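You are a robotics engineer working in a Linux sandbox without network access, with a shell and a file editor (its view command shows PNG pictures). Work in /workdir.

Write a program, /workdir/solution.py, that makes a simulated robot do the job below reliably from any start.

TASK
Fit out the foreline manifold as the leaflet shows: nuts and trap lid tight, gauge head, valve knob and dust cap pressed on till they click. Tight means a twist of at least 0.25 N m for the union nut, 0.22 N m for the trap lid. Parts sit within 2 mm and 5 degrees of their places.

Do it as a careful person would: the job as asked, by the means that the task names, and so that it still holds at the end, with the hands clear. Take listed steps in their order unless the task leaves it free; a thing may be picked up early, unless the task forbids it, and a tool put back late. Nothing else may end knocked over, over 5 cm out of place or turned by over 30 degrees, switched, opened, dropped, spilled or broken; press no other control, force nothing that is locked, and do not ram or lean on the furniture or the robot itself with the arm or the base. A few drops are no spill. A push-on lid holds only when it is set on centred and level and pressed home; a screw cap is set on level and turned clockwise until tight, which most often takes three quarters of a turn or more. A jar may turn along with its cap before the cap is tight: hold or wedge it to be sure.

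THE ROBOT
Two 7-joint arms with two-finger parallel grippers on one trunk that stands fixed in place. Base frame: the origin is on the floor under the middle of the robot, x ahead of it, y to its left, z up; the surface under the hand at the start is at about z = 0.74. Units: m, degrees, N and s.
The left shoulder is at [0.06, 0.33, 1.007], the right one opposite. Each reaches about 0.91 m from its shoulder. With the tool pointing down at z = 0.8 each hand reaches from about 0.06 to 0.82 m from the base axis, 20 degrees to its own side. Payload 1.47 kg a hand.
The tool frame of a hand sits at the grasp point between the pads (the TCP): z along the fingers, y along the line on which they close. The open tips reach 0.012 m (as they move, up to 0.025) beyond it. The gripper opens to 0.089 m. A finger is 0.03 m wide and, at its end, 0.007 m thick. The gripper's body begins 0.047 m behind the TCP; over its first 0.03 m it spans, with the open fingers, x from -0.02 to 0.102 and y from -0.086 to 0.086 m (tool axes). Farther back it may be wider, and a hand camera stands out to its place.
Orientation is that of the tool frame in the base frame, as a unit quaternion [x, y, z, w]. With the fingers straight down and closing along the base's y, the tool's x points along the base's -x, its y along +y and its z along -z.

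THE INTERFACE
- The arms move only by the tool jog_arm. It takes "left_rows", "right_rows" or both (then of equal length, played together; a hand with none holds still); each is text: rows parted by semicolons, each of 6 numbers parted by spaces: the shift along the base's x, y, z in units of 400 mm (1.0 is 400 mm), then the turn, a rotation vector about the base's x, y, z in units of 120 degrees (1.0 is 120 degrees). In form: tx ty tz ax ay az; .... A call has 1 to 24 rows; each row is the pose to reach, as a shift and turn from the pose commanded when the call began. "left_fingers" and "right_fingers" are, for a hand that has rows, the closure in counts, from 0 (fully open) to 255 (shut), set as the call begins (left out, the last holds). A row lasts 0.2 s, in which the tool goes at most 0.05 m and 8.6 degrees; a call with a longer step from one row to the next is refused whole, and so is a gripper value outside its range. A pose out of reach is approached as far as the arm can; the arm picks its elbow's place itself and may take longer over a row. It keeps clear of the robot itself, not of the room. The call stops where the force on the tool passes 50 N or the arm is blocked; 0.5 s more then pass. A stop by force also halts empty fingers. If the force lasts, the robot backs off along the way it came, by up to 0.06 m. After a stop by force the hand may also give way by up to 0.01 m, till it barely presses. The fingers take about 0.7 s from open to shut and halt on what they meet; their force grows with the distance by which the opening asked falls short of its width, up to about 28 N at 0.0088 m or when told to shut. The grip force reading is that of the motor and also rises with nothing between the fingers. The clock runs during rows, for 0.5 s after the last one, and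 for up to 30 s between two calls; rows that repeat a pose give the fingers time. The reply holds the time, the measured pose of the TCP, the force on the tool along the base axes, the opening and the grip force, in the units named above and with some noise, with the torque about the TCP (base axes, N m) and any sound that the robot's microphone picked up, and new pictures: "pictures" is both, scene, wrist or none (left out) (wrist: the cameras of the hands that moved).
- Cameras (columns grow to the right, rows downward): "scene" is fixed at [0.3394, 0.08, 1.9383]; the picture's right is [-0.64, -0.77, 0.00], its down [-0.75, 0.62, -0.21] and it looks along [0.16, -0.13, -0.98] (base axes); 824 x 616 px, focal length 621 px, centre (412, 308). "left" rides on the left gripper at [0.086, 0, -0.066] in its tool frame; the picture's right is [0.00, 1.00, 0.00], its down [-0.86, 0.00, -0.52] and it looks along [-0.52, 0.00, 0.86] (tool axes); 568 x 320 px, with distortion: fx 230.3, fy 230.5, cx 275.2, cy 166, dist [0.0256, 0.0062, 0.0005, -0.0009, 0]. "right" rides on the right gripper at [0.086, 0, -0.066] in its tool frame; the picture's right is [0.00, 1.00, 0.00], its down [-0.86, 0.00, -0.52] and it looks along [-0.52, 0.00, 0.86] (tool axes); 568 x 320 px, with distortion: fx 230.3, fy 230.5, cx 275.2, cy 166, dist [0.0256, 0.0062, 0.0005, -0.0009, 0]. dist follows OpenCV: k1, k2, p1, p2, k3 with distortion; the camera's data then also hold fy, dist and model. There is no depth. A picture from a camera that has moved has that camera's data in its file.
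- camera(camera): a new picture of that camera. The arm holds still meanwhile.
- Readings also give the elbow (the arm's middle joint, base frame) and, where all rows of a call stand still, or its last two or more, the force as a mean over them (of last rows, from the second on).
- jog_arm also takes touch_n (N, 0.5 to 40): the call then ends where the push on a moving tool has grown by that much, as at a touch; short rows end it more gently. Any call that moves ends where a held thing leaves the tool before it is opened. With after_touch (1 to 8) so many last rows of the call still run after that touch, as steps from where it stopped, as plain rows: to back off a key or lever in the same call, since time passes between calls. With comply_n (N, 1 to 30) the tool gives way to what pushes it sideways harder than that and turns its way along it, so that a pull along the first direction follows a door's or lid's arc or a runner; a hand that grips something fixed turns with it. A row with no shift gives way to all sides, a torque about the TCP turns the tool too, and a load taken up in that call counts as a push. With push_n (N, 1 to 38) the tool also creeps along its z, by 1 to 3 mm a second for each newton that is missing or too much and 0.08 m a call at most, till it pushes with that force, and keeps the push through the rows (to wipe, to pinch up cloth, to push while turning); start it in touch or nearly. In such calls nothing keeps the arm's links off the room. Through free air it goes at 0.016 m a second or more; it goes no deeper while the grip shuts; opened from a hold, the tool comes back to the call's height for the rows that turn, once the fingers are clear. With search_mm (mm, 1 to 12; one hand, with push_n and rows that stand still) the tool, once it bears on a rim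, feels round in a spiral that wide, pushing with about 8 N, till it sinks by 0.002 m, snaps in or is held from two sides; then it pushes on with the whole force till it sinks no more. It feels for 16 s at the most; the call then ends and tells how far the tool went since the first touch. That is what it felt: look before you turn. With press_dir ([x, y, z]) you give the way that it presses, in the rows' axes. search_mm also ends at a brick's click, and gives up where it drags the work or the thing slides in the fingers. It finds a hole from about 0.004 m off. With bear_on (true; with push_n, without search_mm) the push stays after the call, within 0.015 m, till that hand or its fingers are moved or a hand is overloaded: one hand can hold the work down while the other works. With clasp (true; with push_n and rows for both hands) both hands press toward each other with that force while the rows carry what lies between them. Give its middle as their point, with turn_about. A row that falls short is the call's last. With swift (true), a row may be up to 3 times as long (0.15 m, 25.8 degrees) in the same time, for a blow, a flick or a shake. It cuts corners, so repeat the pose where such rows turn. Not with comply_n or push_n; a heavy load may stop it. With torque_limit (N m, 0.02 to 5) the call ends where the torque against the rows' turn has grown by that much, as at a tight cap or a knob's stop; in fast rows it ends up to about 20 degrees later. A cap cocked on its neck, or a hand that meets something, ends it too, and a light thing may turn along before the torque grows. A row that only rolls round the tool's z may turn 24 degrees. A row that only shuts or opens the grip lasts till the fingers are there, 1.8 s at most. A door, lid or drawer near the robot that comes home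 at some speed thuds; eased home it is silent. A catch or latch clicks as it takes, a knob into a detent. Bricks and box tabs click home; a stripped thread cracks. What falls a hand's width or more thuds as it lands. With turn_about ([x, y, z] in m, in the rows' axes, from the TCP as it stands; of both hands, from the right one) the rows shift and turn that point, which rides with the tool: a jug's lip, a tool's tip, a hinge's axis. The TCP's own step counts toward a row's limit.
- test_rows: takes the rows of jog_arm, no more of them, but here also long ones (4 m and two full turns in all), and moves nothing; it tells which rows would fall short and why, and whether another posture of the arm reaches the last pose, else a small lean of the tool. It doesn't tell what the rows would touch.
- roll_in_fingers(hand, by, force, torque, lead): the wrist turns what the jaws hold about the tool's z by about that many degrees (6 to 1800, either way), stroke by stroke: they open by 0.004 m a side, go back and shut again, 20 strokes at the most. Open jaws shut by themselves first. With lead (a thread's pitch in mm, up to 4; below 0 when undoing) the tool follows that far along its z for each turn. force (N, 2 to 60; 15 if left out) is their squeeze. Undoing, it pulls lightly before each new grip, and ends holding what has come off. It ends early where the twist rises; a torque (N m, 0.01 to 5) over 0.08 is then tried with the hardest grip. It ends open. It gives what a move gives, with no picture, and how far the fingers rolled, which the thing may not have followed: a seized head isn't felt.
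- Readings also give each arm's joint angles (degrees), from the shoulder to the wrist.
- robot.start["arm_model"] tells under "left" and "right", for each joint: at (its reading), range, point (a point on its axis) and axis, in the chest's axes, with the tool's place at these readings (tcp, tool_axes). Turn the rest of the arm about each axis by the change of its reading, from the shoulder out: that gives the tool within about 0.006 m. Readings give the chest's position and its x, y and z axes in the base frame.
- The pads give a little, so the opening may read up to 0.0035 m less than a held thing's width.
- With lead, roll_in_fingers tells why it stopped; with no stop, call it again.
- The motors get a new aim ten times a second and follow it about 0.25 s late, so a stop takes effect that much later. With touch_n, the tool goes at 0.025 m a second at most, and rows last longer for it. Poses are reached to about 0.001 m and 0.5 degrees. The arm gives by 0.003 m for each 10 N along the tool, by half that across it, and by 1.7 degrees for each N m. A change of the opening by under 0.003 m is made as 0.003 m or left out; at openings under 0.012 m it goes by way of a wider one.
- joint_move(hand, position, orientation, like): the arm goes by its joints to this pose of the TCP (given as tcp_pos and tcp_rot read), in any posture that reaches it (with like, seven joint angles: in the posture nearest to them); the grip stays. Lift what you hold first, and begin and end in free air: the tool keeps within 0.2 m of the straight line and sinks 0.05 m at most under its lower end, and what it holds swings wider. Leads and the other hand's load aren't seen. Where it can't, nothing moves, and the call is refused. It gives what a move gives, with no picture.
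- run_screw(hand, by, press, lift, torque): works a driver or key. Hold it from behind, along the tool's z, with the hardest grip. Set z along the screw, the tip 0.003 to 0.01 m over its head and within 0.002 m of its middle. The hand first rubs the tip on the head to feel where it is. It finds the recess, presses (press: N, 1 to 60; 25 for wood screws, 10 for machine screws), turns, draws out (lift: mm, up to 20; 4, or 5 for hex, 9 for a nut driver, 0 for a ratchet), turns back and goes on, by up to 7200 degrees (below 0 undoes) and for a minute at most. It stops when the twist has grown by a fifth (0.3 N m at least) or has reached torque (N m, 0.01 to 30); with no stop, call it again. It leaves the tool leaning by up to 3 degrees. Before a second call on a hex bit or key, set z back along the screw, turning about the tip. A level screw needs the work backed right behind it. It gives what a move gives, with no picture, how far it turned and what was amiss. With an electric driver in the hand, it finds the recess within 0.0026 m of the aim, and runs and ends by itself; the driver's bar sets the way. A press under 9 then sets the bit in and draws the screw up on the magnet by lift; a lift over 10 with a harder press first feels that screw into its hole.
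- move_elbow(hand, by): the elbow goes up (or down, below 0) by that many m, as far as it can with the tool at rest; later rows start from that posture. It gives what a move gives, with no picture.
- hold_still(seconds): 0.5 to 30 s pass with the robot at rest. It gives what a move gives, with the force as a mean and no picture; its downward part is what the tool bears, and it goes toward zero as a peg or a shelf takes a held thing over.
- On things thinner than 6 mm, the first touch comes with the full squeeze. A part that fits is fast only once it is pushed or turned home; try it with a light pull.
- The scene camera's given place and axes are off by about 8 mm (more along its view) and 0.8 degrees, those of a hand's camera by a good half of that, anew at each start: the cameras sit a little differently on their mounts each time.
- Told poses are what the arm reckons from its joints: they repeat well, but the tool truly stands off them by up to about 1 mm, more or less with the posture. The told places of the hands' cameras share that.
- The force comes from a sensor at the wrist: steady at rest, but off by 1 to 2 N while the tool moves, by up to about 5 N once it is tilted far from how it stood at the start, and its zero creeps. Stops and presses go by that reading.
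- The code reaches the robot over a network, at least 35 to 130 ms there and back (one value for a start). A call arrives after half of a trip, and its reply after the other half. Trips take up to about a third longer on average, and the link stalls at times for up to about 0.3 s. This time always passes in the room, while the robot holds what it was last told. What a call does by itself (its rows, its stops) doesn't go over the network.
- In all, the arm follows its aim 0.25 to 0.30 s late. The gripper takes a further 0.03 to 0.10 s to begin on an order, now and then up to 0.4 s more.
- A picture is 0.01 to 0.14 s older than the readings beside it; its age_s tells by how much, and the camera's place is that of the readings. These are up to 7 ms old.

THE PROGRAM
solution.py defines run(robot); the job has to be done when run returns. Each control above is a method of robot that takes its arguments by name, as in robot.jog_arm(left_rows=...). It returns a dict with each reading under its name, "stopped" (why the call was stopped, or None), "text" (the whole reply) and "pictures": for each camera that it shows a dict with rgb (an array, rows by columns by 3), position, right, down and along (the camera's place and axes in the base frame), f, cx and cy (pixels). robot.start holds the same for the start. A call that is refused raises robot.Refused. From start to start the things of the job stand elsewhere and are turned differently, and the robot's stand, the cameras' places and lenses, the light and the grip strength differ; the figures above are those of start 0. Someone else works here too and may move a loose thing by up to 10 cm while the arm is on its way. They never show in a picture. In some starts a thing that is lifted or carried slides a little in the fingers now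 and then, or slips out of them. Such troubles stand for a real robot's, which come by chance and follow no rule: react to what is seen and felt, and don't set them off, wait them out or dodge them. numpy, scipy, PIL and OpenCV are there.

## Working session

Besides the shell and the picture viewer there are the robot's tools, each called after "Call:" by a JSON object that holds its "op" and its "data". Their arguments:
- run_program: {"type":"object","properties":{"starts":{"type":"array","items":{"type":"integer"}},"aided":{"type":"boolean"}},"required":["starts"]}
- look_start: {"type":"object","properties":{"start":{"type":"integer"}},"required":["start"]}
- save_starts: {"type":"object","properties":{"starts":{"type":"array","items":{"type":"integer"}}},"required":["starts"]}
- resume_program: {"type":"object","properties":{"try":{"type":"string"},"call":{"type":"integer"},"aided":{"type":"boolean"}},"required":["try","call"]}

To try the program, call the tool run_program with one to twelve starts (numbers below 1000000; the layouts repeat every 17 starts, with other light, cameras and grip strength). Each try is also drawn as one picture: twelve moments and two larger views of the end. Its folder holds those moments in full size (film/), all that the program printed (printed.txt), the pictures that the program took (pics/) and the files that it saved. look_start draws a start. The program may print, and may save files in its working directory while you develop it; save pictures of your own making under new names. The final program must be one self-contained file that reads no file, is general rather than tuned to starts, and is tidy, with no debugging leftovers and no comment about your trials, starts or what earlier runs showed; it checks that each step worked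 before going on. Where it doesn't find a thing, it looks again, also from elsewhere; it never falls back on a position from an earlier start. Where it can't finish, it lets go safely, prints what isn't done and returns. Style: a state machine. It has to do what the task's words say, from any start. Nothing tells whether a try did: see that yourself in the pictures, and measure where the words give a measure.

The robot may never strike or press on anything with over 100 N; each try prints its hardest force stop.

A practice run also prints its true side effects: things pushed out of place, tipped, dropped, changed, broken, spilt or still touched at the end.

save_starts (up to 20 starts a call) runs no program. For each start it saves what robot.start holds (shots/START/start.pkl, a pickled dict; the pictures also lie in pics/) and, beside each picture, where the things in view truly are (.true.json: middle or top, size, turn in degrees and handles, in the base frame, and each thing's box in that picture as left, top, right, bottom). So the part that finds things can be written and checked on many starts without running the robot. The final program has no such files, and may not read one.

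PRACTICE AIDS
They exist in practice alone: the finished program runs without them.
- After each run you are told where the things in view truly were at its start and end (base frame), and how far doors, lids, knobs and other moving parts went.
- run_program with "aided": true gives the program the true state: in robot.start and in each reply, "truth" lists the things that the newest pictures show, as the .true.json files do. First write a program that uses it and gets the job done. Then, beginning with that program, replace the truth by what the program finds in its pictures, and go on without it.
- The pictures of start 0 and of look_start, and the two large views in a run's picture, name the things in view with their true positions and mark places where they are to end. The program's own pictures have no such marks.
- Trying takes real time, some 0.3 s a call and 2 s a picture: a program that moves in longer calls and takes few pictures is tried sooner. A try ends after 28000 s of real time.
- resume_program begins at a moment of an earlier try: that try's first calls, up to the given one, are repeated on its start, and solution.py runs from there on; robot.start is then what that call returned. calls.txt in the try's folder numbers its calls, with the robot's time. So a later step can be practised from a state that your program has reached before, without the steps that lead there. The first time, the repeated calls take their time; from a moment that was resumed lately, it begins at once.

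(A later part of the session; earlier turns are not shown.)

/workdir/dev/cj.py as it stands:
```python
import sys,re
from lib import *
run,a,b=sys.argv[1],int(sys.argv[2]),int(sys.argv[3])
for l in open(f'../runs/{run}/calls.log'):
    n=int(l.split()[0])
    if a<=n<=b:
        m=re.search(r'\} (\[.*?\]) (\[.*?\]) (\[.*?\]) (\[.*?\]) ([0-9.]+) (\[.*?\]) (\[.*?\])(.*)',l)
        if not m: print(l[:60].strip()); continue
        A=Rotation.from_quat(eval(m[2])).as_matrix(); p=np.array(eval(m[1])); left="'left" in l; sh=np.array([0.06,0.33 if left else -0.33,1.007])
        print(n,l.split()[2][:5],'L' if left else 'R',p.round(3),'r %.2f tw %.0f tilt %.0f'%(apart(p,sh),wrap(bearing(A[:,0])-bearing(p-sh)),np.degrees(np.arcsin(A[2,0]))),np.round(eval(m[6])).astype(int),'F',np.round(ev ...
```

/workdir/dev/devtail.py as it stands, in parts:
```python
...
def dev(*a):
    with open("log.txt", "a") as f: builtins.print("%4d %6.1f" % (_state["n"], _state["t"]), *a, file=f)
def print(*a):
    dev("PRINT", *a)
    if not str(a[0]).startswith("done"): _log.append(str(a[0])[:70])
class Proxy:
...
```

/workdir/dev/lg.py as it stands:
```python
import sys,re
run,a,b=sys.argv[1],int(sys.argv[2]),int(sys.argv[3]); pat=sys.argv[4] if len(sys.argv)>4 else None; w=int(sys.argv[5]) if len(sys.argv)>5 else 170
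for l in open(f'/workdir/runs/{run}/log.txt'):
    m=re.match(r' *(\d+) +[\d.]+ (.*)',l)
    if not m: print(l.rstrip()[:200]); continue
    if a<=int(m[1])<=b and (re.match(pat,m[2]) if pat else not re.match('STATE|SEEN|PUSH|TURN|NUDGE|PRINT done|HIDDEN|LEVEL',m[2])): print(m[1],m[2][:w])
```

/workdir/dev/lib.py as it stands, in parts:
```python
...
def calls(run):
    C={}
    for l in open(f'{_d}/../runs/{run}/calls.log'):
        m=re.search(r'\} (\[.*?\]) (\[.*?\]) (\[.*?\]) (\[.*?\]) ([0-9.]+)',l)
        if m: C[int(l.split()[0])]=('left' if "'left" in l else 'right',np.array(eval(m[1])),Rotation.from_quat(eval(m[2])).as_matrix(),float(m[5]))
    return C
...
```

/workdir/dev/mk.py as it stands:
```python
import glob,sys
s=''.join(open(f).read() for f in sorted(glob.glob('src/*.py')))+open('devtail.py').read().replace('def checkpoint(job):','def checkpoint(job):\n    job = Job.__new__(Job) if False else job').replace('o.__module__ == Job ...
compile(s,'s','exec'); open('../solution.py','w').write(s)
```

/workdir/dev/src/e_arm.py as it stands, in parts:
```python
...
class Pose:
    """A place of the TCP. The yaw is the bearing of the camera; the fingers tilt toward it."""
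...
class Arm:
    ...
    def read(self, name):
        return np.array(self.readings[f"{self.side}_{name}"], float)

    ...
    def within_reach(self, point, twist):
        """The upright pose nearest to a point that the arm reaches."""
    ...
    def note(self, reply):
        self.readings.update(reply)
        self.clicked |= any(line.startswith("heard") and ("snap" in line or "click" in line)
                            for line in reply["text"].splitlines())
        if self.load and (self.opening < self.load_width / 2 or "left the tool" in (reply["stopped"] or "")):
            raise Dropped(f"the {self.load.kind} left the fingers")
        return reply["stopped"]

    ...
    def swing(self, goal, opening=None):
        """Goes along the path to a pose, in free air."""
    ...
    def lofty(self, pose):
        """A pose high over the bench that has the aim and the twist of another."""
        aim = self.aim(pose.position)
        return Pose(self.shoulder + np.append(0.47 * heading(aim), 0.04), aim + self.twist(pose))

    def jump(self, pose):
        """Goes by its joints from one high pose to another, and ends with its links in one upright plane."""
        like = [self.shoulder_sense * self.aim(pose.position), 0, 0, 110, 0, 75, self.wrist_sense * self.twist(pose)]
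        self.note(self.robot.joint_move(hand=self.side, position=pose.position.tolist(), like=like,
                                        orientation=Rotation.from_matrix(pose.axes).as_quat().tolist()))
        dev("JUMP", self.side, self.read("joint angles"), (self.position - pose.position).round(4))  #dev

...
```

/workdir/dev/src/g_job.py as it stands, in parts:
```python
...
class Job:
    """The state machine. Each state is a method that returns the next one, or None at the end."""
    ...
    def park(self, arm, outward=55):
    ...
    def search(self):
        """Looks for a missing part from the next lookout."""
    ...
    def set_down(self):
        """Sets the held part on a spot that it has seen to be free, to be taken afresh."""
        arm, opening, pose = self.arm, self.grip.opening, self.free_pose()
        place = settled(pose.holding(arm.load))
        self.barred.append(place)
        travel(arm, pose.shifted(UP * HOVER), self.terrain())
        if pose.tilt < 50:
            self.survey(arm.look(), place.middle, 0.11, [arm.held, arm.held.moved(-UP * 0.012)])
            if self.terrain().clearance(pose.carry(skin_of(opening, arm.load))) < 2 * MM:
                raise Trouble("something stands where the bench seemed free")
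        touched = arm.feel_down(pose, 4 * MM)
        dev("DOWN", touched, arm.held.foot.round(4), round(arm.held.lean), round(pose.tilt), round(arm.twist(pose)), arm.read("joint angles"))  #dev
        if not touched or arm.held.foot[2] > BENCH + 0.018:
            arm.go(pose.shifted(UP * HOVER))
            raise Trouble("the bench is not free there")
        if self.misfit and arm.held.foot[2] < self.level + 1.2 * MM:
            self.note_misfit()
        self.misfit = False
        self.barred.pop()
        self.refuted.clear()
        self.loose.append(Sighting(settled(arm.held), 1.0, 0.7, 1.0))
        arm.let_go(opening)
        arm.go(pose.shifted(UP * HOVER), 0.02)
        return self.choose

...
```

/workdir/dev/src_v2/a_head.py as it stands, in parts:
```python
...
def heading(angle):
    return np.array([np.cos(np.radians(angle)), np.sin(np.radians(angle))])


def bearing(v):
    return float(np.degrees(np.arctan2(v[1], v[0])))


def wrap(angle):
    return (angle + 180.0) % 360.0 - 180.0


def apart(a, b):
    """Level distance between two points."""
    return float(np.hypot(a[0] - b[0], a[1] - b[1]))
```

```bash
cd /workdir/dev; python cj.py 021_start53 266 300; python lg.py 021_start53 266 300 '.*' 150 | grep -v STATE | head -40
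```

```text
266 jog_a L [0.489 0.359 0.833] r 0.43 tw -0 tilt 0 [-27   5  24 136  -3  39   2] F [0 1 0]  
267 jog_a L [0.49  0.358 0.843] r 0.43 tw -0 tilt -0 [-27   4  24 135  -2  42   1] F [0 1 0]  
268 jog_a L [ 0.504 -0.184  0.843] r 0.68 tw 10 tilt 0 [ 31  54  32  63 -28  70  23] F [0 1 0]  
269 jog_a L [ 0.505 -0.183  0.82 ] r 0.68 tw 10 tilt -0 [ 31  56  32  64 -28  68  22] F [0 1 0]  
270 jog_a L [ 0.505 -0.183  0.82 ] r 0.68 tw 10 tilt -0 [ 31  56  32  64 -28  68  22] F [0 1 0]  
271 jog_a L [ 0.504 -0.182  0.82 ] r 0.68 tw 100 tilt 0 [ 39  52  17  65 -14  64 107] F [0 1 0]  
272 jog_a L [ 0.504 -0.183  0.761] r 0.68 tw 100 tilt 0 [ 40  57  15  66 -15  58 107] F [0 1 0]  
273 jog_a L [ 0.504 -0.183  0.758] r 0.68 tw 100 tilt 0 [ 40  57  15  66 -15  58 107] F [0 1 1]  ["stopped in row 7 (left hand): the force on the tool changed by as much as was asked; the commanded pose now
274 jog_a L [ 0.504 -0.182  0.768] r 0.68 tw 100 tilt 0 [ 40  56  15  67 -15  59 107] F [0 0 0]  
275 jog_a L [ 0.503 -0.182  0.768] r 0.68 tw 100 tilt -0 [ 40  56  15  67 -15  59 107] F [0 1 0]  
276 jog_a L [ 0.502 -0.182  0.84 ] r 0.68 tw 100 tilt 0 [ 40  51  16  64 -13  67 106] F [ 0  1 -1]  
277 jog_a L [ 0.432 -0.213  0.84 ] r 0.66 tw 1 tilt 60 [  31   34   25  108 -168   19  155] F [ 0  1 -1]  
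278 jog_a L [ 0.432 -0.212  0.848] r 0.66 tw -0 tilt 60 [  31   33   25  108 -167   19  155] F [ 0  1 -1]  
279 jog_a L [ 0.326 -0.058  1.047] r 0.47 tw 1 tilt -0 [  81   40  -56   61 -148  -93  160] F [ 0  1 -1]  
280 jog_a L [ 0.326 -0.058  1.046] r 0.47 tw 1 tilt -0 [  81   40  -56   61 -148  -93  160] F [ 0  0 -1]  
281 jog_a L [ 0.326 -0.058  1.046] r 0.47 tw 1 tilt -0 [  81   40  -56   61 -148  -93  160] F [ 0  1 -1]  
282 jog_a L [ 0.326 -0.058  1.046] r 0.47 tw 1 tilt 0 [  82   40  -56   62 -148  -92  160] F [ 0  0 -2]  
283 jog_a L [ 0.325 -0.057  1.048] r 0.47 tw 1 tilt -0 [  82   40  -56   61 -148  -93  160] F [ 0  1 -1]  
284 jog_a L [ 0.326 -0.058  1.047] r 0.47 tw 1 tilt -0 [  81   40  -56   61 -148  -93  160] F [ 0  1 -1]  
285 jog_a L [ 0.326 -0.058  1.047] r 0.47 tw 1 tilt -0 [  81   40  -56   61 -148  -93  160] F [ 0  1 -1]  
286 jog_a L [ 0.325 -0.058  1.046] r 0.47 tw 1 tilt 0 [  82   40  -56   62 -148  -92  160] F [ 0  1 -1]  
287 jog_a L [ 0.325 -0.058  1.047] r 0.47 tw 1 tilt -0 [  82   40  -56   61 -148  -93  160] F [ 0  1 -1]  
288 jog_a L [ 0.325 -0.058  1.047] r 0.47 tw 1 tilt -0 [  82   40  -56   61 -148  -93  160] F [0 0 0]  ['heard: thud']
289 jog_a L [ 0.325 -0.058  1.046] r 0.47 tw 1 tilt -0 [  82   40  -56   61 -148  -93  160] F [0 0 0]  
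290 joint L [ 0.276 -0.087  1.047] r 0.47 tw 100 tilt 0 [ 77  -2 -14 106  -1  76 100] F [0 1 0]  
291 jog_a L [ 0.347 -0.221  0.84 ] r 0.62 tw 100 tilt -0 [ 71  37 -11  87   8  57  95] F [0 0 0]  
292 jog_a L [ 0.346 -0.221  0.826] r 0.62 tw 100 tilt -0 [ 71  38 -11  87   8  55  95] F [0 1 0]  
293 jog_a L [ 0.346 -0.221  0.826] r 0.62 tw 100 tilt -0 [ 71  38 -11  88   8  55  95] F [0 1 0]  
294 jog_a L [ 0.346 -0.219  0.824] r 0.62 tw 10 tilt 0 [58 37  6 89 -4 54 12] F [0 0 0]  
295 jog_a L [ 0.346 -0.22   0.766] r 0.62 tw 10 tilt -0 [58 43  5 89 -5 48 13] F [0 0 0]  
296 jog_a L [ 0.345 -0.22   0.763] r 0.62 tw 10 tilt -0 [58 44  5 89 -5 48 13] F [0 0 0]  ["stopped in row 5 (left hand): the force on the tool changed by as much as was asked; the commanded pose now
297 jog_a L [ 0.346 -0.22   0.768] r 0.62 tw 10 tilt 0 [58 43  5 90 -4 48 13] F [0 1 0]  
298 jog_a L [ 0.345 -0.22   0.768] r 0.62 tw 10 tilt 0 [58 43  5 90 -4 48 13] F [0 1 0]  
299 jog_a L [ 0.346 -0.22   0.864] r 0.62 tw 10 tilt 0 [58 35  6 86 -4 59 13] F [0 1 0]  
300 jog_a L [ 0.347 -0.23   0.864] r 0.63 tw 40 tilt 60 [124  46 -63 115 -67  11 126] F [ 0  1 -1]  
266 EPISODE trap lid drop
266 CHOSE trap lid on the trap port left [ 0.5048 -0.1833  0.74  ] lean 0 yaw 51 tilt 0 clr 15.0 cost 4.4  0
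270 SEEN [('blanking stopper', [0.4564, -0.3079], 0, 1.03, 0.56, 1.0), ('trap lid', [0.5036, -0.1822], 0, 0.82, 0.51, 0.99)]
270 AGAIN [-1.1  1.1  0. ] 15.0
273 LEVEL 0.7401 [0.2 0.6 0.6] [ 0.0006 -0.0006 -0.0109]
275 HELD trap lid w 0.0578 [ 0.   0.  28.1]
279 PRINT setback: it found no way there; nothing moved
280 PRINT setback: it found no way there; nothing moved
281 PRINT setback: it found no way there; nothing moved
282 PRINT setback: it found no way there; nothing moved
283 PRINT setback: it found no way there; nothing moved
284 PRINT setback: it found no way there; nothing moved
285 PRINT setback: it found no way there; nothing moved
286 PRINT setback: it found no way there; nothing moved
287 PRINT setback: it found no way there; nothing moved
287 PRINT setback: there is no room to set the trap lid down
287 PRINT setback: there is no room to set the trap lid down
287 PRINT setback: there is no room to set the trap lid down
287 PRINT setback: there is no room to set the trap lid down
287 PRINT setback: there is no room to set the trap lid down
287 PRINT setback: there is no room to set the trap lid down
287 PRINT setback: there is no room to set the trap lid down
288 TEXT ['heard: thud']
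288 EPISODE valve knob drop
288 CHOSE valve knob on the vent port left [ 0.3459 -0.2205  0.74  ] lean 0 yaw -53 tilt 0 clr 35.0 cost 3.8  0
290 JUMP left [ 77.1  -2.  -14.2 106.   -0.6  76.  100.4] [-0.0005  0.0004  0.0002]
293 SEEN [('valve knob', [0.3455, -0.2198], 0, 0.95, 0.68, 1.0), ('gauge tube', [0.3445, -0.1095], 0, 0.89, 0.5, 1.0)]
293 AGAIN [-0.4  0.8  0. ] 34.7
296 LEVEL 0.7402 [0.3 0.5 0.2] [-0.0001 -0.0001 -0.0046]
298 HELD valve knob w 0.0338 [-0.3 -0.  27.3]
```

```bash
cd /workdir/dev; python - <<'E'
import pickle
d=pickle.load(open('../shots/0/start.pkl','rb'))
for k,v in d['arm_model']['right'].items(): print(k,v)
E
ls e*.py
```

```text
at [79.06, -35.26, -47.18, 125.61, -25.39, 80.79, -138.13]
range [[-175.0, 175.0], [-116.0, 118.0], [-175.0, 175.0], [-3.0, 181.0], [-175.0, 175.0], [-95.0, 178.0], [-175.0, 175.0]]
point [[0.06, -0.33, 0.0], [0.06, -0.33, 0.0], [0.0279, -0.4961, 0.2392], [0.0712, -0.4748, 0.2598], [0.3533, -0.2662, 0.2754], [0.3533, -0.2662, 0.2754], [0.4101, -0.2152, 0.1787]]
axis [[0.0, 0.0, 1.0], [-0.9818, 0.1898, 0.0], [-0.1096, -0.5669, 0.8165], [-0.5536, 0.717, 0.4235], [0.735, 0.6598, -0.1564], [-0.668, 0.7441, -0.0001], [0.0028, 0.0024, -1.0]]
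slides [False, False, False, False, False, False, False]
tcp [0.4105, -0.2149, 0.0289]
tool_axes [[-1.0, -0.0009, -0.0028], [-0.0009, 1.0, 0.0024], [0.0028, 0.0024, -1.0]]
e1.py
e10.py
e11.py
e2.py
e3.py
e4.py
e5.py
e8.py
e9.py
ed.py
ep.py
```

```bash
cd /workdir/dev; python - <<'E'
import re,glob
from lib import *
rows=[]
for d in sorted(glob.glob('../runs/02[01]_*')):
    prev=None
    for l in open(d+'/calls.log'):
        m=re.search(r'\} (\[.*?\]) (\[.*?\]) (\[.*?\]) (\[.*?\]) ([0-9.]+) (\[.*?\]) (\[.*?\])(.*)',l)
        if not m: continue
        A=Rotation.from_quat(eval(m[2])).as_matrix(); p=np.array(eval(m[1])); left="'left" in l; sh=np.array([0.06,0.33 if left else -0.33,1.007])
        tilt=np.degrees(np.arcsin(A[2,0])); tw=wrap(bearing(A[:,0])-bearing(p-sh)); J=np.round(eval(m[6])).astype(int)
        if tilt>35 and prev is not None and prev[0]<35: rows.append((round(abs(tw)),d[-11:],l.split()[0],'LR'[not left],round(apart(p,sh),2),round(p[2],2),round(tw),round(tilt),J.tolist(),'from',prev[1].tolist(),round(prev[2]),m[8][:30]))
        prev=(tilt,J,tw)
for r in sorted(rows): print(*r[1:])
E
```

```text
020_start34 114 L 0.52 0.85 0 65 [14, 31, -2, 150, 0, -66, 1] from [12, 43, 0, 73, 0, 89, 0] 0  
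020_start34 83 L 0.52 0.84 0 60 [-11, 31, 27, 150, 8, -59, -16] from [22, 51, -17, 64, 11, 97, -6] 0  
020_start35 125 R 0.54 0.87 0 65 [75, 31, -24, 147, -6, -61, 14] from [46, 51, 15, 57, -10, 98, 5] 0  
020_start36 148 R 0.49 0.85 0 65 [61, 29, -6, 156, 0, -70, 3] from [54, 36, 2, 83, -1, 85, 1] 0  
020_start36 175 R 0.49 0.83 0 60 [56, 29, -1, 155, 0, -64, 0] from [51, 16, 4, 119, -2, 45, 1] 0  
020_start36 190 R 0.5 0.84 0 65 [77, 35, -22, 154, -2, -72, 13] from [38, 17, 18, 119, -7, 45, 5] 0  
020_start40 125 L 0.48 0.86 0 60 [24, 21, -13, 160, -2, -60, 6] from [12, 38, 0, 80, 0, 92, 0] 1  
020_start40 158 L 0.47 0.85 0 60 [30, 23, -20, 160, -4, -62, 8] from [11, 36, 0, 85, 0, 89, 0] 0  
020_start40 211 R 0.46 0.85 0 60 [-8, 22, -3, 163, 0, -65, 1] from [-8, 33, -2, 89, 1, 88, -1] 0  
020_start40 91 L 0.47 0.86 0 60 [21, 20, -10, 162, -2, -61, 4] from [20, 35, -11, 85, 5, 90, -4] 0  
020_start41 128 L 0.5 0.86 0 60 [2, 24, 12, 155, 3, -58, -6] from [18, 41, -8, 76, 4, 93, -3] 0  
020_start44 136 R 0.82 0.83 0 35 [1, 63, 0, 57, 0, 25, 0] from [-2, -2, 3, 106, 0, 76, 0] 0  
020_start44 146 R 0.56 0.78 0 35 [-5, 27, 0, 136, 1, -18, -1] from [-7, 17, 2, 137, 1, -8, -1] 0  
020_start44 91 L 0.51 0.84 0 60 [-12, 32, 29, 152, 7, -61, -17] from [26, 47, -17, 70, 10, 94, -6] 0  
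020_start45 128 L 0.5 0.85 0 60 [-25, 27, 23, 155, 5, -61, -12] from [3, 42, -10, 77, 5, 92, -4] 0  
020_start45 153 L 0.5 0.83 0 60 [-4, 31, 0, 153, 0, -64, 0] from [-5, 16, 1, 119, -1, 45, 1] 0  
021_start51 208 L 0.63 0.87 0 62 [78, 44, -45, 128, -19, -48, 39] from [19, 46, 37, 75, -28, 68, 16] 2  
021_start51 247 L 0.61 0.86 0 62 [-7, 53, 61, 132, 23, -56, -54] from [46, 44, 7, 72, -34, 78, -58] -80  
021_start51 270 L 0.63 0.87 0 62 [29, 35, 18, 129, 7, -46, -14] from [46, 54, -13, 51, 10, 90, -3] 1  
021_start52 350 L 0.52 0.84 0 62 [30, 36, -32, 150, -7, -64, 20] from [-1, 33, 1, 91, 2, 71, 10] 12  
021_start52 402 L 0.51 0.84 0 62 [55, 56, -61, 150, -14, -69, 51] from [6, 30, -12, 97, 16, 67, 27] 39  
021_start52 420 L 0.52 0.84 0 62 [49, 48, -54, 149, -13, -66, 41] from [-19, 35, 24, 91, -12, 72, 13] 6  
021_start52 500 R 0.55 0.86 0 60 [30, 30, 26, 146, 8, -54, -16] from [12, 43, 12, 75, -10, 64, -15] 20  
021_start52 93 R 0.42 0.84 0 60 [87, 41, -54, 168, -11, -76, 34] from [38, 4, -6, 134, 1, 41, 70] -70  
021_start53 198 R 0.86 0.86 0 62 [58, 68, 4, 61, 13, -12, -15] from [26, 4, 4, 129, -10, 59, -29] 39  
021_start54 371 R 0.41 0.86 0 62 [131, -50, -116, 170, 13, -80, -45] from [23, 17, 3, 114, -24, 72, -36] 59  
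021_start55 111 L 0.53 0.86 0 62 [-42, 43, 56, 149, 16, -62, -39] from [9, 11, 9, 123, -21, 51, -66] -86  
021_start55 453 L 0.85 0.87 0 60 [49, 64, -2, 64, -23, -9, 23] from [11, 17, -14, 112, 5, 52, 17] 20  
021_start55 94 R 0.79 0.85 0 60 [56, 57, -19, 85, -25, -24, 36] from [19, 15, 1, 119, 0, 46, 20] -20  
021_start57 329 L 0.45 0.86 0 60 [-41, -9, 64, 152, 176, 28, -168] from [5, 41, 18, 77, -14, 64, -102] -110  
021_start57 332 L 0.46 0.87 0 60 [34, 19, -14, 164, -3, -63, 5] from [11, -2, 9, 106, 0, 76, 0] 0  
021_start58 111 R 0.46 0.87 0 62 [76, 37, -60, 163, -13, -69, 33] from [30, 10, -4, 122, 1, 48, 60] -60  
021_start58 148 R 0.46 0.87 0 62 [12, 20, 9, 164, 1, -66, -3] from [28, 11, -7, 120, 2, 49, -1] 0  
021_start58 254 R 0.59 0.84 0 62 [-43, 45, 42, 135, 13, -57, -33] from [14, 36, -28, 93, 20, 56, -13] 1  
021_start58 288 R 0.59 0.84 0 62 [-45, 46, 44, 135, 13, -57, -36] from [-7, 48, 3, 67, -12, 78, -33] 40  
021_start58 304 R 0.59 0.84 0 62 [-40, 43, 37, 135, 11, -56, -29] from [9, 34, -23, 94, 16, 55, -11] 2  
021_start58 334 R 0.52 0.84 0 60 [-54, 41, 49, 150, 14, -63, -34] from [-18, 19, 6, 114, -2, 46, -38] 40  
021_start60 146 R 0.52 0.86 0 60 [87, 34, -46, 150, -13, -58, 28] from [41, 21, 11, 108, -5, 51, 34] -30  
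021_start60 216 L 0.45 0.84 0 60 [54, 43, -56, 161, -13, -71, 38] from [24, 1, -3, 138, 0, 40, 110] 110  
021_start60 311 R 0.62 0.84 0 62 [112, 80, -76, 126, -24, -65, 82] from [52, 41, -3, 81, 20, 58, 85] -100  
020_start34 141 L 0.53 0.83 1 60 [10, 32, 2, 149, 0, -61, -1] from [13, 21, 0, 111, 0, 47, 0] 0  
020_start34 155 L 0.52 0.83 1 60 [15, 32, -3, 149, 0, -61, 2] from [13, 21, -1, 111, 1, 47, 0] 0  
020_start36 114 R 0.49 0.86 1 65 [88, 32, -35, 157, -6, -70, 19] from [41, 34, 19, 87, -9, 85, 7] 0  
020_start37 161 L 0.5 0.84 1 60 [-33, 32, 34, 155, 8, -63, -19] from [11, 43, -18, 77, 10, 92, -7] 0  
020_start37 186 L 0.5 0.83 -1 60 [-4, 31, 2, 154, -1, -65, -1] from [-4, 16, 3, 119, -1, 45, 1] 0  
020_start37 93 R 0.47 0.84 1 60 [-12, 26, 10, 160, 2, -66, -5] from [5, 40, -12, 81, 7, 90, -5] 0  
020_start40 238 R 0.45 0.84 -1 60 [14, 28, -25, 163, -2, -68, 13] from [-12, 10, 1, 127, -1, 43, 1] 0  
020_start41 156 L 0.5 0.84 -1 60 [10, 27, 3, 154, 0, -61, -2] from [13, 17, 0, 117, 0, 46, 0] 0  
020_start44 122 L 0.52 0.84 1 65 [20, 33, -3, 150, 0, -68, 2] from [15, 43, 1, 74, 0, 88, 1] 1  
021_start51 191 L 0.63 0.86 1 62 [2, 49, 53, 128, 21, -51, -47] from [46, 45, 8, 72, -34, 78, -57] -80  
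021_start51 86 R 0.51 0.86 -1 60 [2, 22, -13, 155, -3, -57, 6] from [-18, 16, 9, 115, -3, 50, 2] 0  
021_start51 95 R 0.45 0.87 -1 62 [-37, 20, 29, 166, 8, -66, -11] from [-26, 6, 16, 126, -2, 48, 4] -3  
021_start53 277 L 0.66 0.84 1 60 [31, 34, 25, 108, -168, 19, 155] from [40, 51, 16, 64, -13, 67, 106] 100  
021_start55 187 L 0.54 0.86 1 60 [-52, 62, 73, 144, 26, -66, -65] from [25, 35, 20, 88, -13, 59, -42] -50  
021_start56 165 L 0.53 0.84 -1 62 [85, 50, -56, 147, -14, -66, 43] from [44, 13, -17, 124, 6, 44, 16] 20  
021_start56 288 R 0.5 0.89 -1 62 [-114, -45, 107, 155, -24, -64, 49] from [10, -6, 3, 136, 14, 60, 45] -60  
021_start58 130 R 0.46 0.86 1 62 [37, 23, -17, 163, -3, -68, 7] from [38, 13, -18, 119, 6, 48, -4] 0  
021_start58 166 R 0.46 0.87 1 62 [-29, 30, 52, 163, 11, -67, -26] from [4, 10, 18, 122, -5, 48, -16] 20  
021_start58 239 R 0.59 0.86 1 62 [-34, 36, 30, 138, 10, -53, -22] from [-53, 14, 101, 106, -14, 78, -30] 41  
021_start58 94 L 0.69 0.84 1 60 [32, 44, 19, 115, 10, -39, -19] from [52, 56, -13, 54, 11, 71, -5] 0  
021_start60 93 R 0.44 0.84 1 60 [50, 34, -41, 164, -8, -71, 23] from [31, 10, -15, 128, 4, 42, 17] -20  
021_start60 155 R 0.51 0.86 2 62 [44, 26, 0, 154, -4, -62, 0] from [31, 19, 17, 112, -7, 50, 3] 2  
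021_start54 638 L 0.68 0.84 -3 46 [15, 37, -13, 108, -50, -16, 48] from [14, 50, -2, 67, 15, 53, 128] 138  
020_start40 176 L 0.48 0.86 4 60 [60, 30, -48, 159, -5, -60, 25] from [5, 39, 9, 80, -3, 92, 6] 3  
021_start58 343 R 0.49 0.83 4 62 [-40, 35, 30, 156, 0, -68, -19] from [25, 22, -36, 117, 18, 46, -14] 1  
021_start53 179 R 0.38 0.84 12 45 [-44, 3, 48, 174, -31, -40, 1] from [6, -6, 6, 150, 52, 38, 64] -118  
021_start59 106 R 0.3 0.84 26 35 [1, -32, 13, 176, 85, 19, -101] from [-24, 1, 5, 138, 0, 40, -120] 120  ["right hand out of reach, ap
021_start57 431 R 0.43 0.86 -29 55 [68, 17, -20, 156, 64, -46, -6] from [-10, 6, 40, 132, -43, 55, -57] 99  
021_start57 377 R 0.43 0.86 -30 54 [64, 16, -16, 156, 65, -47, -6] from [33, 5, -3, 132, -39, 52, -60] 99  
021_start57 504 R 0.47 0.84 30 54 [-62, 51, 74, 133, -176, 0, 109] from [12, 14, 7, 125, 39, 49, 61] -100  
021_start52 231 L 0.61 0.84 40 60 [105, 38, -51, 117, -88, 20, 142] from [62, 36, -14, 90, 10, 56, 104] 110  
021_start52 455 R 0.4 0.86 40 60 [6, -8, -13, 159, 99, 49, -147] from [8, -8, 2, 144, 0, 44, -111] 110  
021_start53 130 R 0.37 0.84 40 60 [92, -62, -90, 170, 31, -6, -113] from [43, -6, -20, 146, -3, 39, -28] 30  
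021_start53 300 L 0.63 0.86 40 60 [124, 46, -63, 115, -67, 11, 126] from [58, 35, 6, 86, -4, 59, 13] 10  
021_start56 98 L 0.55 0.84 -40 60 [-4, 22, 29, 128, 101, 36, -146] from [48, 26, -14, 105, 8, 50, -15] -10  
021_start57 212 R 0.42 0.87 40 60 [4, -5, -33, 154, 99, 46, -145] from [-10, -2, -1, 106, 0, 76, -41] 41  
021_start58 184 R 0.53 0.84 -40 62 [20, 17, 13, 134, -109, 52, 147] from [-26, 23, 49, 119, -23, 48, -3] 20  
021_start51 132 R 0.63 0.83 41 60 [-82, 70, 65, 119, -23, -2, -59] from [-17, 42, 14, 80, -11, 59, 6] 0  
021_start51 341 R 0.55 0.86 41 62 [-57, 19, 28, 129, 100, 40, -144] from [-6, 52, -5, 58, -12, 96, -32] 39  
021_start51 357 R 0.55 0.86 41 62 [-57, 19, 27, 129, 100, 41, -144] from [-6, 52, -5, 58, -12, 96, -32] 39  
021_start52 333 R 0.83 0.86 -41 62 [60, 65, -2, 53, -76, 42, 102] from [4, 2, 10, 133, 18, 50, 61] -79  
021_start52 470 R 0.39 0.9 41 62 [3, -15, -13, 161, 92, 50, -140] from [-17, 1, 35, 128, -18, 77, -28] 48  
021_start52 533 L 0.61 0.84 -41 62 [24, 27, 14, 118, 103, 41, -143] from [33, -1, -1, 140, 0, 41, -35] -35  
021_start53 133 R 0.37 0.84 41 60 [93, -61, -88, 169, 42, -5, -122] from [55, -2, -19, 106, 0, 76, -40] 41  
021_start53 231 L 0.44 0.84 41 62 [2, 6, 10, 150, -105, 53, 153] from [4, 13, -3, 122, -9, 57, -29] -39  
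021_start53 246 L 0.44 0.83 41 62 [-1, 7, 14, 150, -106, 55, 154] from [-19, 8, 11, 131, -2, 41, 42] 41  
021_start54 148 L 0.68 0.86 41 60 [117, 64, -66, 110, -4, 3, 76] from [58, 58, -13, 48, 11, 76, 16] 20  
021_start54 152 L 0.68 0.91 41 60 [76, 30, -15, 103, -85, 36, 120] from [62, -2, -7, 106, 0, 76, 41] 41  
021_start54 604 L 0.74 0.85 -41 60 [-38, 78, 67, 92, -33, 11, -49] from [39, 45, 17, 73, -13, 64, 37] 30  
021_start54 608 L 0.74 0.87 -41 60 [-4, 44, 20, 87, 77, 31, -116] from [11, -2, 7, 106, 0, 76, -41] -40  
021_start54 79 R 0.39 0.86 -41 60 [19, 25, 23, 152, 81, -69, -7] from [-11, -9, 2, 146, 0, 44, -40] 40  
021_start54 97 R 0.39 0.87 41 62 [59, -62, -99, 168, -14, -4, -77] from [-4, 7, 0, 126, 17, 73, 27] -46  
021_start56 201 R 0.53 0.86 41 60 [-62, 42, 36, 123, -94, -34, 24] from [15, 23, -16, 105, 8, 53, 54] -60  
021_start56 221 R 0.53 0.87 41 62 [-61, 19, 48, 133, 98, 36, -145] from [-7, 47, 8, 64, -5, 99, 3] 0  
021_start56 237 R 0.53 0.87 41 62 [-54, 17, 40, 133, 99, 39, -144] from [-5, 31, 11, 90, -15, 73, -28] 39  
021_start56 271 L 0.72 0.86 41 60 [94, 52, -47, 93, -55, 18, 110] from [62, 46, -14, 67, 11, 67, 105] 110  
021_start57 112 R 0.51 0.84 41 62 [-43, 15, 14, 136, 105, 46, -149] from [0, 44, -10, 76, -10, 86, -32] 40  
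021_start57 162 R 0.51 0.84 41 62 [-73, 20, 44, 137, 100, 39, -151] from [-12, 41, 8, 79, -20, 87, -24] 39  
021_start57 396 R 0.43 0.87 -41 62 [5, -2, 32, 152, -100, 51, 147] from [5, 2, 12, 132, 0, 46, 41] -40  
021_start57 95 R 0.51 0.85 41 62 [-41, 13, 10, 138, 103, 48, -147] from [-1, 40, -7, 79, -11, 86, -30] 39  
021_start58 200 R 0.53 0.84 -41 62 [25, 17, 8, 134, -108, 50, 148] from [-11, 28, 30, 106, -18, 51, 32] -20  
021_start58 231 R 0.74 0.84 41 62 [-10, 80, 67, 90, -26, 10, -58] from [38, 59, 30, 54, -46, 97, -38] 59  
021_start58 234 R 0.64 0.86 41 62 [-23, 70, 68, 118, -24, -1, -56] from [-49, 13, 102, 106, -13, 78, -30] 41  
021_start58 237 R 0.59 0.9 41 62 [-41, 64, 73, 130, -26, -1, -52] from [-46, 13, 101, 105, -14, 78, -30] 41  
021_start58 441 R 0.39 0.87 41 60 [-16, -8, 2, 159, 98, 51, -146] from [-7, 11, 17, 122, -4, 48, -36] 40  
021_start59 193 L 0.34 0.85 41 62 [42, -16, 40, 168, -93, 47, 153] from [37, -11, 14, 150, 4, 41, 36] 39  
021_start60 114 L 0.62 0.85 -41 62 [-14, 50, 64, 115, 73, 11, -135] from [59, 72, 9, 19, -21, 90, -88] -94  
021_start51 390 R 0.55 0.86 42 62 [-60, 20, 30, 129, 99, 39, -145] from [-6, 52, -4, 58, -13, 96, -32] 39  
021_start51 407 R 0.55 0.86 42 62 [-58, 19, 29, 129, 100, 40, -145] from [-6, 51, -4, 59, -13, 95, -32] 39  
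021_start53 101 R 0.36 0.87 -42 60 [79, -14, -14, 165, -96, 55, 146] from [39, -32, -28, 161, -20, 49, -25] 40  
021_start54 100 R 0.39 0.87 42 62 [18, -10, -41, 160, 97, 48, -150] from [3, -2, -3, 106, 0, 76, -42] 42  
021_start57 179 R 0.51 0.84 42 62 [-71, 20, 43, 136, 101, 38, -151] from [-10, 43, 6, 76, -18, 88, -26] 38  
021_start57 209 R 0.42 0.87 42 60 [57, -59, -102, 163, -24, -7, -64] from [-17, -6, 8, 142, 1, 44, 29] -30  
021_start57 450 R 0.45 0.83 42 62 [17, 41, -32, 138, -70, -79, 12] from [17, 6, 0, 134, 0, 40, 41] -41  
021_start58 381 R 0.41 0.86 42 60 [-12, -5, 1, 156, 98, 51, -146] from [-37, 1, 21, 134, 0, 45, -19] 20  
021_start59 136 R 0.29 0.84 42 60 [88, -44, -129, 162, -122, -26, 8] from [-20, -25, 46, 157, 26, 44, -10] -10  
021_start59 178 L 0.34 0.86 42 62 [67, 27, 31, 159, 83, -76, 2] from [55, 3, 10, 132, -24, 68, -33] -60  
021_start52 517 L 0.37 0.86 -43 62 [48, -12, -45, 162, 95, 48, -151] from [28, 6, 12, 128, -6, 61, -13] -19  
```

```bash
cd /workdir/dev; python cj.py 021_start53 300 312 | cut -c1-150; echo; python cj.py 021_start59 190 210 | cut -c1-150; echo;  python cj.py 021_start54 368 378 | cut -c1-150; echo; python cj.py 021_start60 308 316 | cut -c1-150
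```

```text
300 jog_a L [ 0.347 -0.23   0.864] r 0.63 tw 40 tilt 60 [124  46 -63 115 -67  11 126] F [ 0  1 -1]  
301 move_ L [ 0.348 -0.23   0.865] r 0.63 tw 40 tilt 60 [ 99  30 -31 113 -89  31 133] F [0 1 0]  ['left hand out of reach, approached as far as the ar
302 jog_a L [ 0.347 -0.23   0.799] r 0.63 tw 41 tilt 60 [ 98  39 -29 110 -95  30 145] F [0 1 0]  
303 jog_a L [ 0.347 -0.23   0.799] r 0.63 tw 41 tilt 60 [ 98  39 -29 110 -96  30 145] F [0 1 0]  
304 jog_a L [ 0.347 -0.23   0.886] r 0.63 tw 41 tilt 60 [ 98  27 -29 114 -88  32 130] F [0 1 0]  
305 jog_a L [ 0.342 -0.232  0.886] r 0.63 tw 45 tilt 58 [ 97  27 -27 112 -80  35 124] F [0 1 0]  ['left hand out of reach, approached as far as the ar
306 jog_a L [ 0.341 -0.232  0.893] r 0.63 tw 46 tilt 58 [127  43 -64 116 -49  16 109] F [0 1 0]  
307 jog_a L [ 0.342 -0.232  0.892] r 0.63 tw 45 tilt 58 [127  43 -64 116 -49  16 109] F [0 1 0]  ['left hand out of reach, approached as far as the ar
308 jog_a L [ 0.342 -0.232  0.892] r 0.63 tw 45 tilt 58 [127  43 -64 116 -49  16 109] F [0 1 0]  ['left hand out of reach, approached as far as the ar
309 jog_a L [ 0.342 -0.232  0.892] r 0.63 tw 45 tilt 58 [127  43 -64 116 -49  16 109] F [0 1 0]  ['left hand out of reach, approached as far as the ar
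310 jog_a L [ 0.342 -0.232  0.892] r 0.63 tw 45 tilt 58 [127  43 -64 116 -49  16 109] F [0 1 0]  ['left hand out of reach, approached as far as the ar
311 jog_a L [ 0.342 -0.232  0.892] r 0.63 tw 45 tilt 58 [127  43 -64 116 -49  16 109] F [0 1 0]  ['left hand out of reach, approached as far as the ar
312 jog_a L [ 0.342 -0.232  0.892] r 0.63 tw 45 tilt 58 [127  43 -64 116 -49  16 109] F [0 1 0]  ['left hand out of reach, approached as far as the ar

190 jog_a L [0.284 0.057 0.821] r 0.35 tw 39 tilt 0 [ 37  -7  14 152   3  35  37] F [ 0 -1  0]  
191 jog_a L [0.284 0.057 0.821] r 0.35 tw 39 tilt 0 [ 37  -7  14 152   3  35  37] F [ 0 -1  0]  
192 jog_a L [0.285 0.057 0.848] r 0.35 tw 39 tilt -0 [ 37 -11  14 150   4  41  36] F [0 0 0]  
193 jog_a L [0.267 0.062 0.849] r 0.34 tw 41 tilt 62 [ 42 -16  40 168 -93  47 153] F [0 0 1]  
194 jog_a L [0.269 0.06  0.824] r 0.34 tw 41 tilt 62 [ 40  -6  42 166 -99  54 160] F [0 0 1]  
195 jog_a L [0.267 0.061 0.766] r 0.34 tw 41 tilt 62 [  41   16   40  162 -108   70  171] F [0 0 1]  
196 jog_a L [0.268 0.061 0.762] r 0.34 tw 41 tilt 62 [  41   18   39  162 -109   71  171] F [0 0 1]  ["stopped in row 6 (left hand): the force on the 
197 jog_a L [0.268 0.061 0.767] r 0.34 tw 41 tilt 62 [  41   16   40  162 -108   70  170] F [0 0 0]  
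198 jog_a L [0.268 0.061 0.767] r 0.34 tw 41 tilt 62 [  41   16   40  162 -108   70  170] F [0 0 0]  
199 jog_a L [0.268 0.061 0.863] r 0.34 tw 41 tilt 62 [ 41 -21  40 168 -90  43 149] F [1 0 0]  
200 jog_a L [0.281 0.05  0.863] r 0.36 tw -75 tilt -30 [ 110   40  -55  107 -175  -60  109] F [ 0  0 -1]  
201 jog_a L [0.309 0.014 0.941] r 0.40 tw 133 tilt -18 [ 173  -13 -125  111 -176  -50  -54] F [0 0 0]  
202 jog_a L [0.309 0.014 0.941] r 0.40 tw 133 tilt -18 [ 173  -13 -125  111 -176  -50  -54] F [ 0  0 -1]  ['left hand out of reach, approached as far 
203 jog_a L [0.309 0.014 0.941] r 0.40 tw 133 tilt -18 [ 173  -13 -125  111 -176  -50  -54] F [0 0 0]  ['heard: thud']
204 jog_a L [0.31  0.013 0.946] r 0.40 tw 147 tilt -17 [ 174   -9 -126  113 -175  -48  -41] F [0 0 0]  ['left hand out of reach, approached as far as 
205 jog_a L [0.31  0.013 0.948] r 0.40 tw 153 tilt -18 [ 175   -7 -127  114 -175  -47  -34] F [0 0 0]  ['left hand out of reach, approached as far as 
206 jog_a L [0.31  0.015 0.949] r 0.40 tw 157 tilt -17 [ 175   -6 -127  114 -175  -47  -30] F [0 0 0]  ['left hand out of reach, approached as far as 
207 jog_a L [0.31  0.014 0.95 ] r 0.40 tw 161 tilt -17 [ 176   -5 -127  115 -176  -46  -25] F [1 0 0]  ['left hand out of reach, approached as far as 
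208 jog_a L [0.309 0.016 0.952] r 0.40 tw 164 tilt -18 [ 175   -3 -127  116 -175  -46  -23] F [0 0 0]  ['left hand out of reach, approached as far as 
209 jog_a L [0.309 0.016 0.953] r 0.40 tw 168 tilt -18 [ 175   -3 -126  116 -176  -46  -18] F [0 0 0]  ['left hand out of reach, approached as far as 
210 jog_a L [0.308 0.018 0.954] r 0.40 tw 171 tilt -18 [ 175   -1 -126  117 -176  -45  -14] F [ 0 -1  0]  ['left hand out of reach, approached as far 

368 jog_a R [ 0.485 -0.218  0.771] r 0.44 tw 58 tilt -30 [ 24  27   2 116 -27  60 -30] F [-1 -1  0]  
369 jog_a R [ 0.485 -0.218  0.771] r 0.44 tw 59 tilt -30 [ 24  27   2 116 -27  60 -30] F [-1 -1  0]  
370 jog_a R [ 0.485 -0.218  0.858] r 0.44 tw 59 tilt -30 [ 23  17   3 114 -24  72 -36] F [-1  0  0]  
371 jog_a R [ 0.458 -0.234  0.856] r 0.41 tw 0 tilt 62 [ 131  -50 -116  170   13  -80  -45] F [-2 -1  1]  
372 jog_a R [ 0.458 -0.234  0.865] r 0.41 tw -0 tilt 62 [ 129  -48 -113  170   15  -79  -44] F [-2 -1  1]  
373 jog_a R [ 0.516 -0.22   1.046] r 0.47 tw -0 tilt 0 [ 164  -43 -115   63  141  -94 -155] F [-1  0  1]  
374 jog_a R [ 0.518 -0.22   1.048] r 0.47 tw -0 tilt 0 [ 165  -44 -115   62  141  -95 -156] F [-1 -1  0]  
375 jog_a R [ 0.517 -0.219  1.046] r 0.47 tw -0 tilt 0 [ 164  -43 -115   62  141  -95 -155] F [-1  0  0]  
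376 jog_a R [ 0.517 -0.22   1.047] r 0.47 tw -0 tilt -0 [ 165  -44 -115   61  141  -96 -156] F [-1  0  0]  
377 jog_a R [ 0.517 -0.22   1.046] r 0.47 tw -0 tilt 0 [ 164  -44 -114   62  141  -95 -155] F [-1  0  0]  
378 jog_a R [ 0.517 -0.22   1.046] r 0.47 tw -0 tilt 0 [ 164  -44 -114   62  141  -95 -155] F [-1  0  0]  

308 jog_a R [0.432 0.198 0.769] r 0.65 tw -100 tilt -15 [52 47 -2 82 21 51 83] F [0 0 0]  
309 jog_a R [0.432 0.198 0.77 ] r 0.65 tw -100 tilt -15 [52 47 -2 82 21 51 83] F [0 0 0]  
310 jog_a R [0.432 0.198 0.836] r 0.65 tw -100 tilt -15 [52 41 -3 81 20 58 85] F [ 0  0 -1]  
311 jog_a R [0.389 0.192 0.836] r 0.62 tw 0 tilt 62 [112  80 -76 126 -24 -65  82] F [ 0  0 -1]  
312 jog_a R [0.312 0.067 1.047] r 0.47 tw 0 tilt 0 [  87   43  -65   62 -142  -94  156] F [0 0 0]  
313 jog_a R [0.312 0.067 1.046] r 0.47 tw 0 tilt -0 [  86   44  -65   62 -141  -95  156] F [0 0 0]  
314 jog_a R [0.311 0.068 1.046] r 0.47 tw -0 tilt -0 [  87   44  -65   62 -142  -95  156] F [ 0  0 -1]  
315 jog_a R [0.311 0.067 1.048] r 0.47 tw 0 tilt -0 [  86   44  -65   62 -141  -95  156] F [0 0 0]  
316 jog_a R [0.311 0.067 1.046] r 0.47 tw 0 tilt 0 [  87   43  -65   62 -142  -94  156] F [ 0  0 -1]  
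```

```bash
cd /workdir/dev; cp -r src src_v3; cat > e12.py <<'E'
def run(robot):
    robot=Proxy(robot); job=Job(robot); arm=job.arms[1]
    seed=round(robot.start["left_tcp_pos"][0],4)
    z=0.87
    k=int(abs(robot.start["pictures"]["scene"]["position"][2]*1e6))
    job.park(job.arms[0])
    for r in RS[k%len(RS)]:
      for tw in (0,12,25,40,60,90,130):
        p=Pose(arm.shoulder*[1,1,0]+np.append(r*heading(25),z),25+tw)
        up=arm.within_reach(p.position,tw)
        out=[]
        for tilt in (62,45):
            try:
                arm.jump(arm.lofty(p)); arm.swing(up); arm.note(robot.move_elbow(hand='left',by=0.2)); out.append(arm.read("joint angles").round().astype(int).tolist())
                arm.swing(replace(p,tilt=tilt)); out.append(arm.read("joint angles").round().astype(int).tolist())
                arm.swing(up); out.append(arm.read("joint angles").round().astype(int).tolist())
            except (Trouble,robot.Refused) as e: out.append(str(e)[-20:]+str(arm.read("joint angles").round().astype(int).tolist()))
            try: arm.swing(arm.lofty(p))
            except Trouble: out.append('nolofty')
            dev('RES',r,tw,tilt,*out); out=[]
    builtins.print('ok',k%len(RS))
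RS=[(0.36,),(0.44,),(0.53,),(0.63,),(0.78,)]
E
python - <<'E'
import pickle
print([(s,int(abs(pickle.load(open(f'../shots/{s}/start.pkl','rb'))["pictures"]["scene"]["position"][2]*1e6))%5) for s in range(20)])
E
python mk.py e12.py
```

```text
[(0, 0), (1, 0), (2, 0), (3, 0), (4, 0), (5, 0), (6, 0), (7, 0), (8, 0), (9, 0), (10, 0), (11, 0), (12, 0), (13, 0), (14, 0), (15, 0), (16, 0), (17, 0), (18, 0), (19, 0)]
```

```bash
cd /workdir/dev; sed -i 's/k=int(abs(robot.start\["pictures"\]\["scene"\]\["position"\]\[2\]\*1e6))/k=round(robot.start["pictures"]["scene"]["position"][2]*1e4)/' e12.py; python - <<'E'
import pickle
print([(s,round(pickle.load(open(f'../shots/{s}/start.pkl','rb'))["pictures"]["scene"]["position"][2]*1e4)%5) for s in range(20)])
E
python mk.py e12.py
```

```text
[(0, 3), (1, 0), (2, 2), (3, 4), (4, 0), (5, 0), (6, 4), (7, 4), (8, 2), (9, 3), (10, 1), (11, 4), (12, 2), (13, 2), (14, 4), (15, 2), (16, 4), (17, 3), (18, 3), (19, 3)]
```

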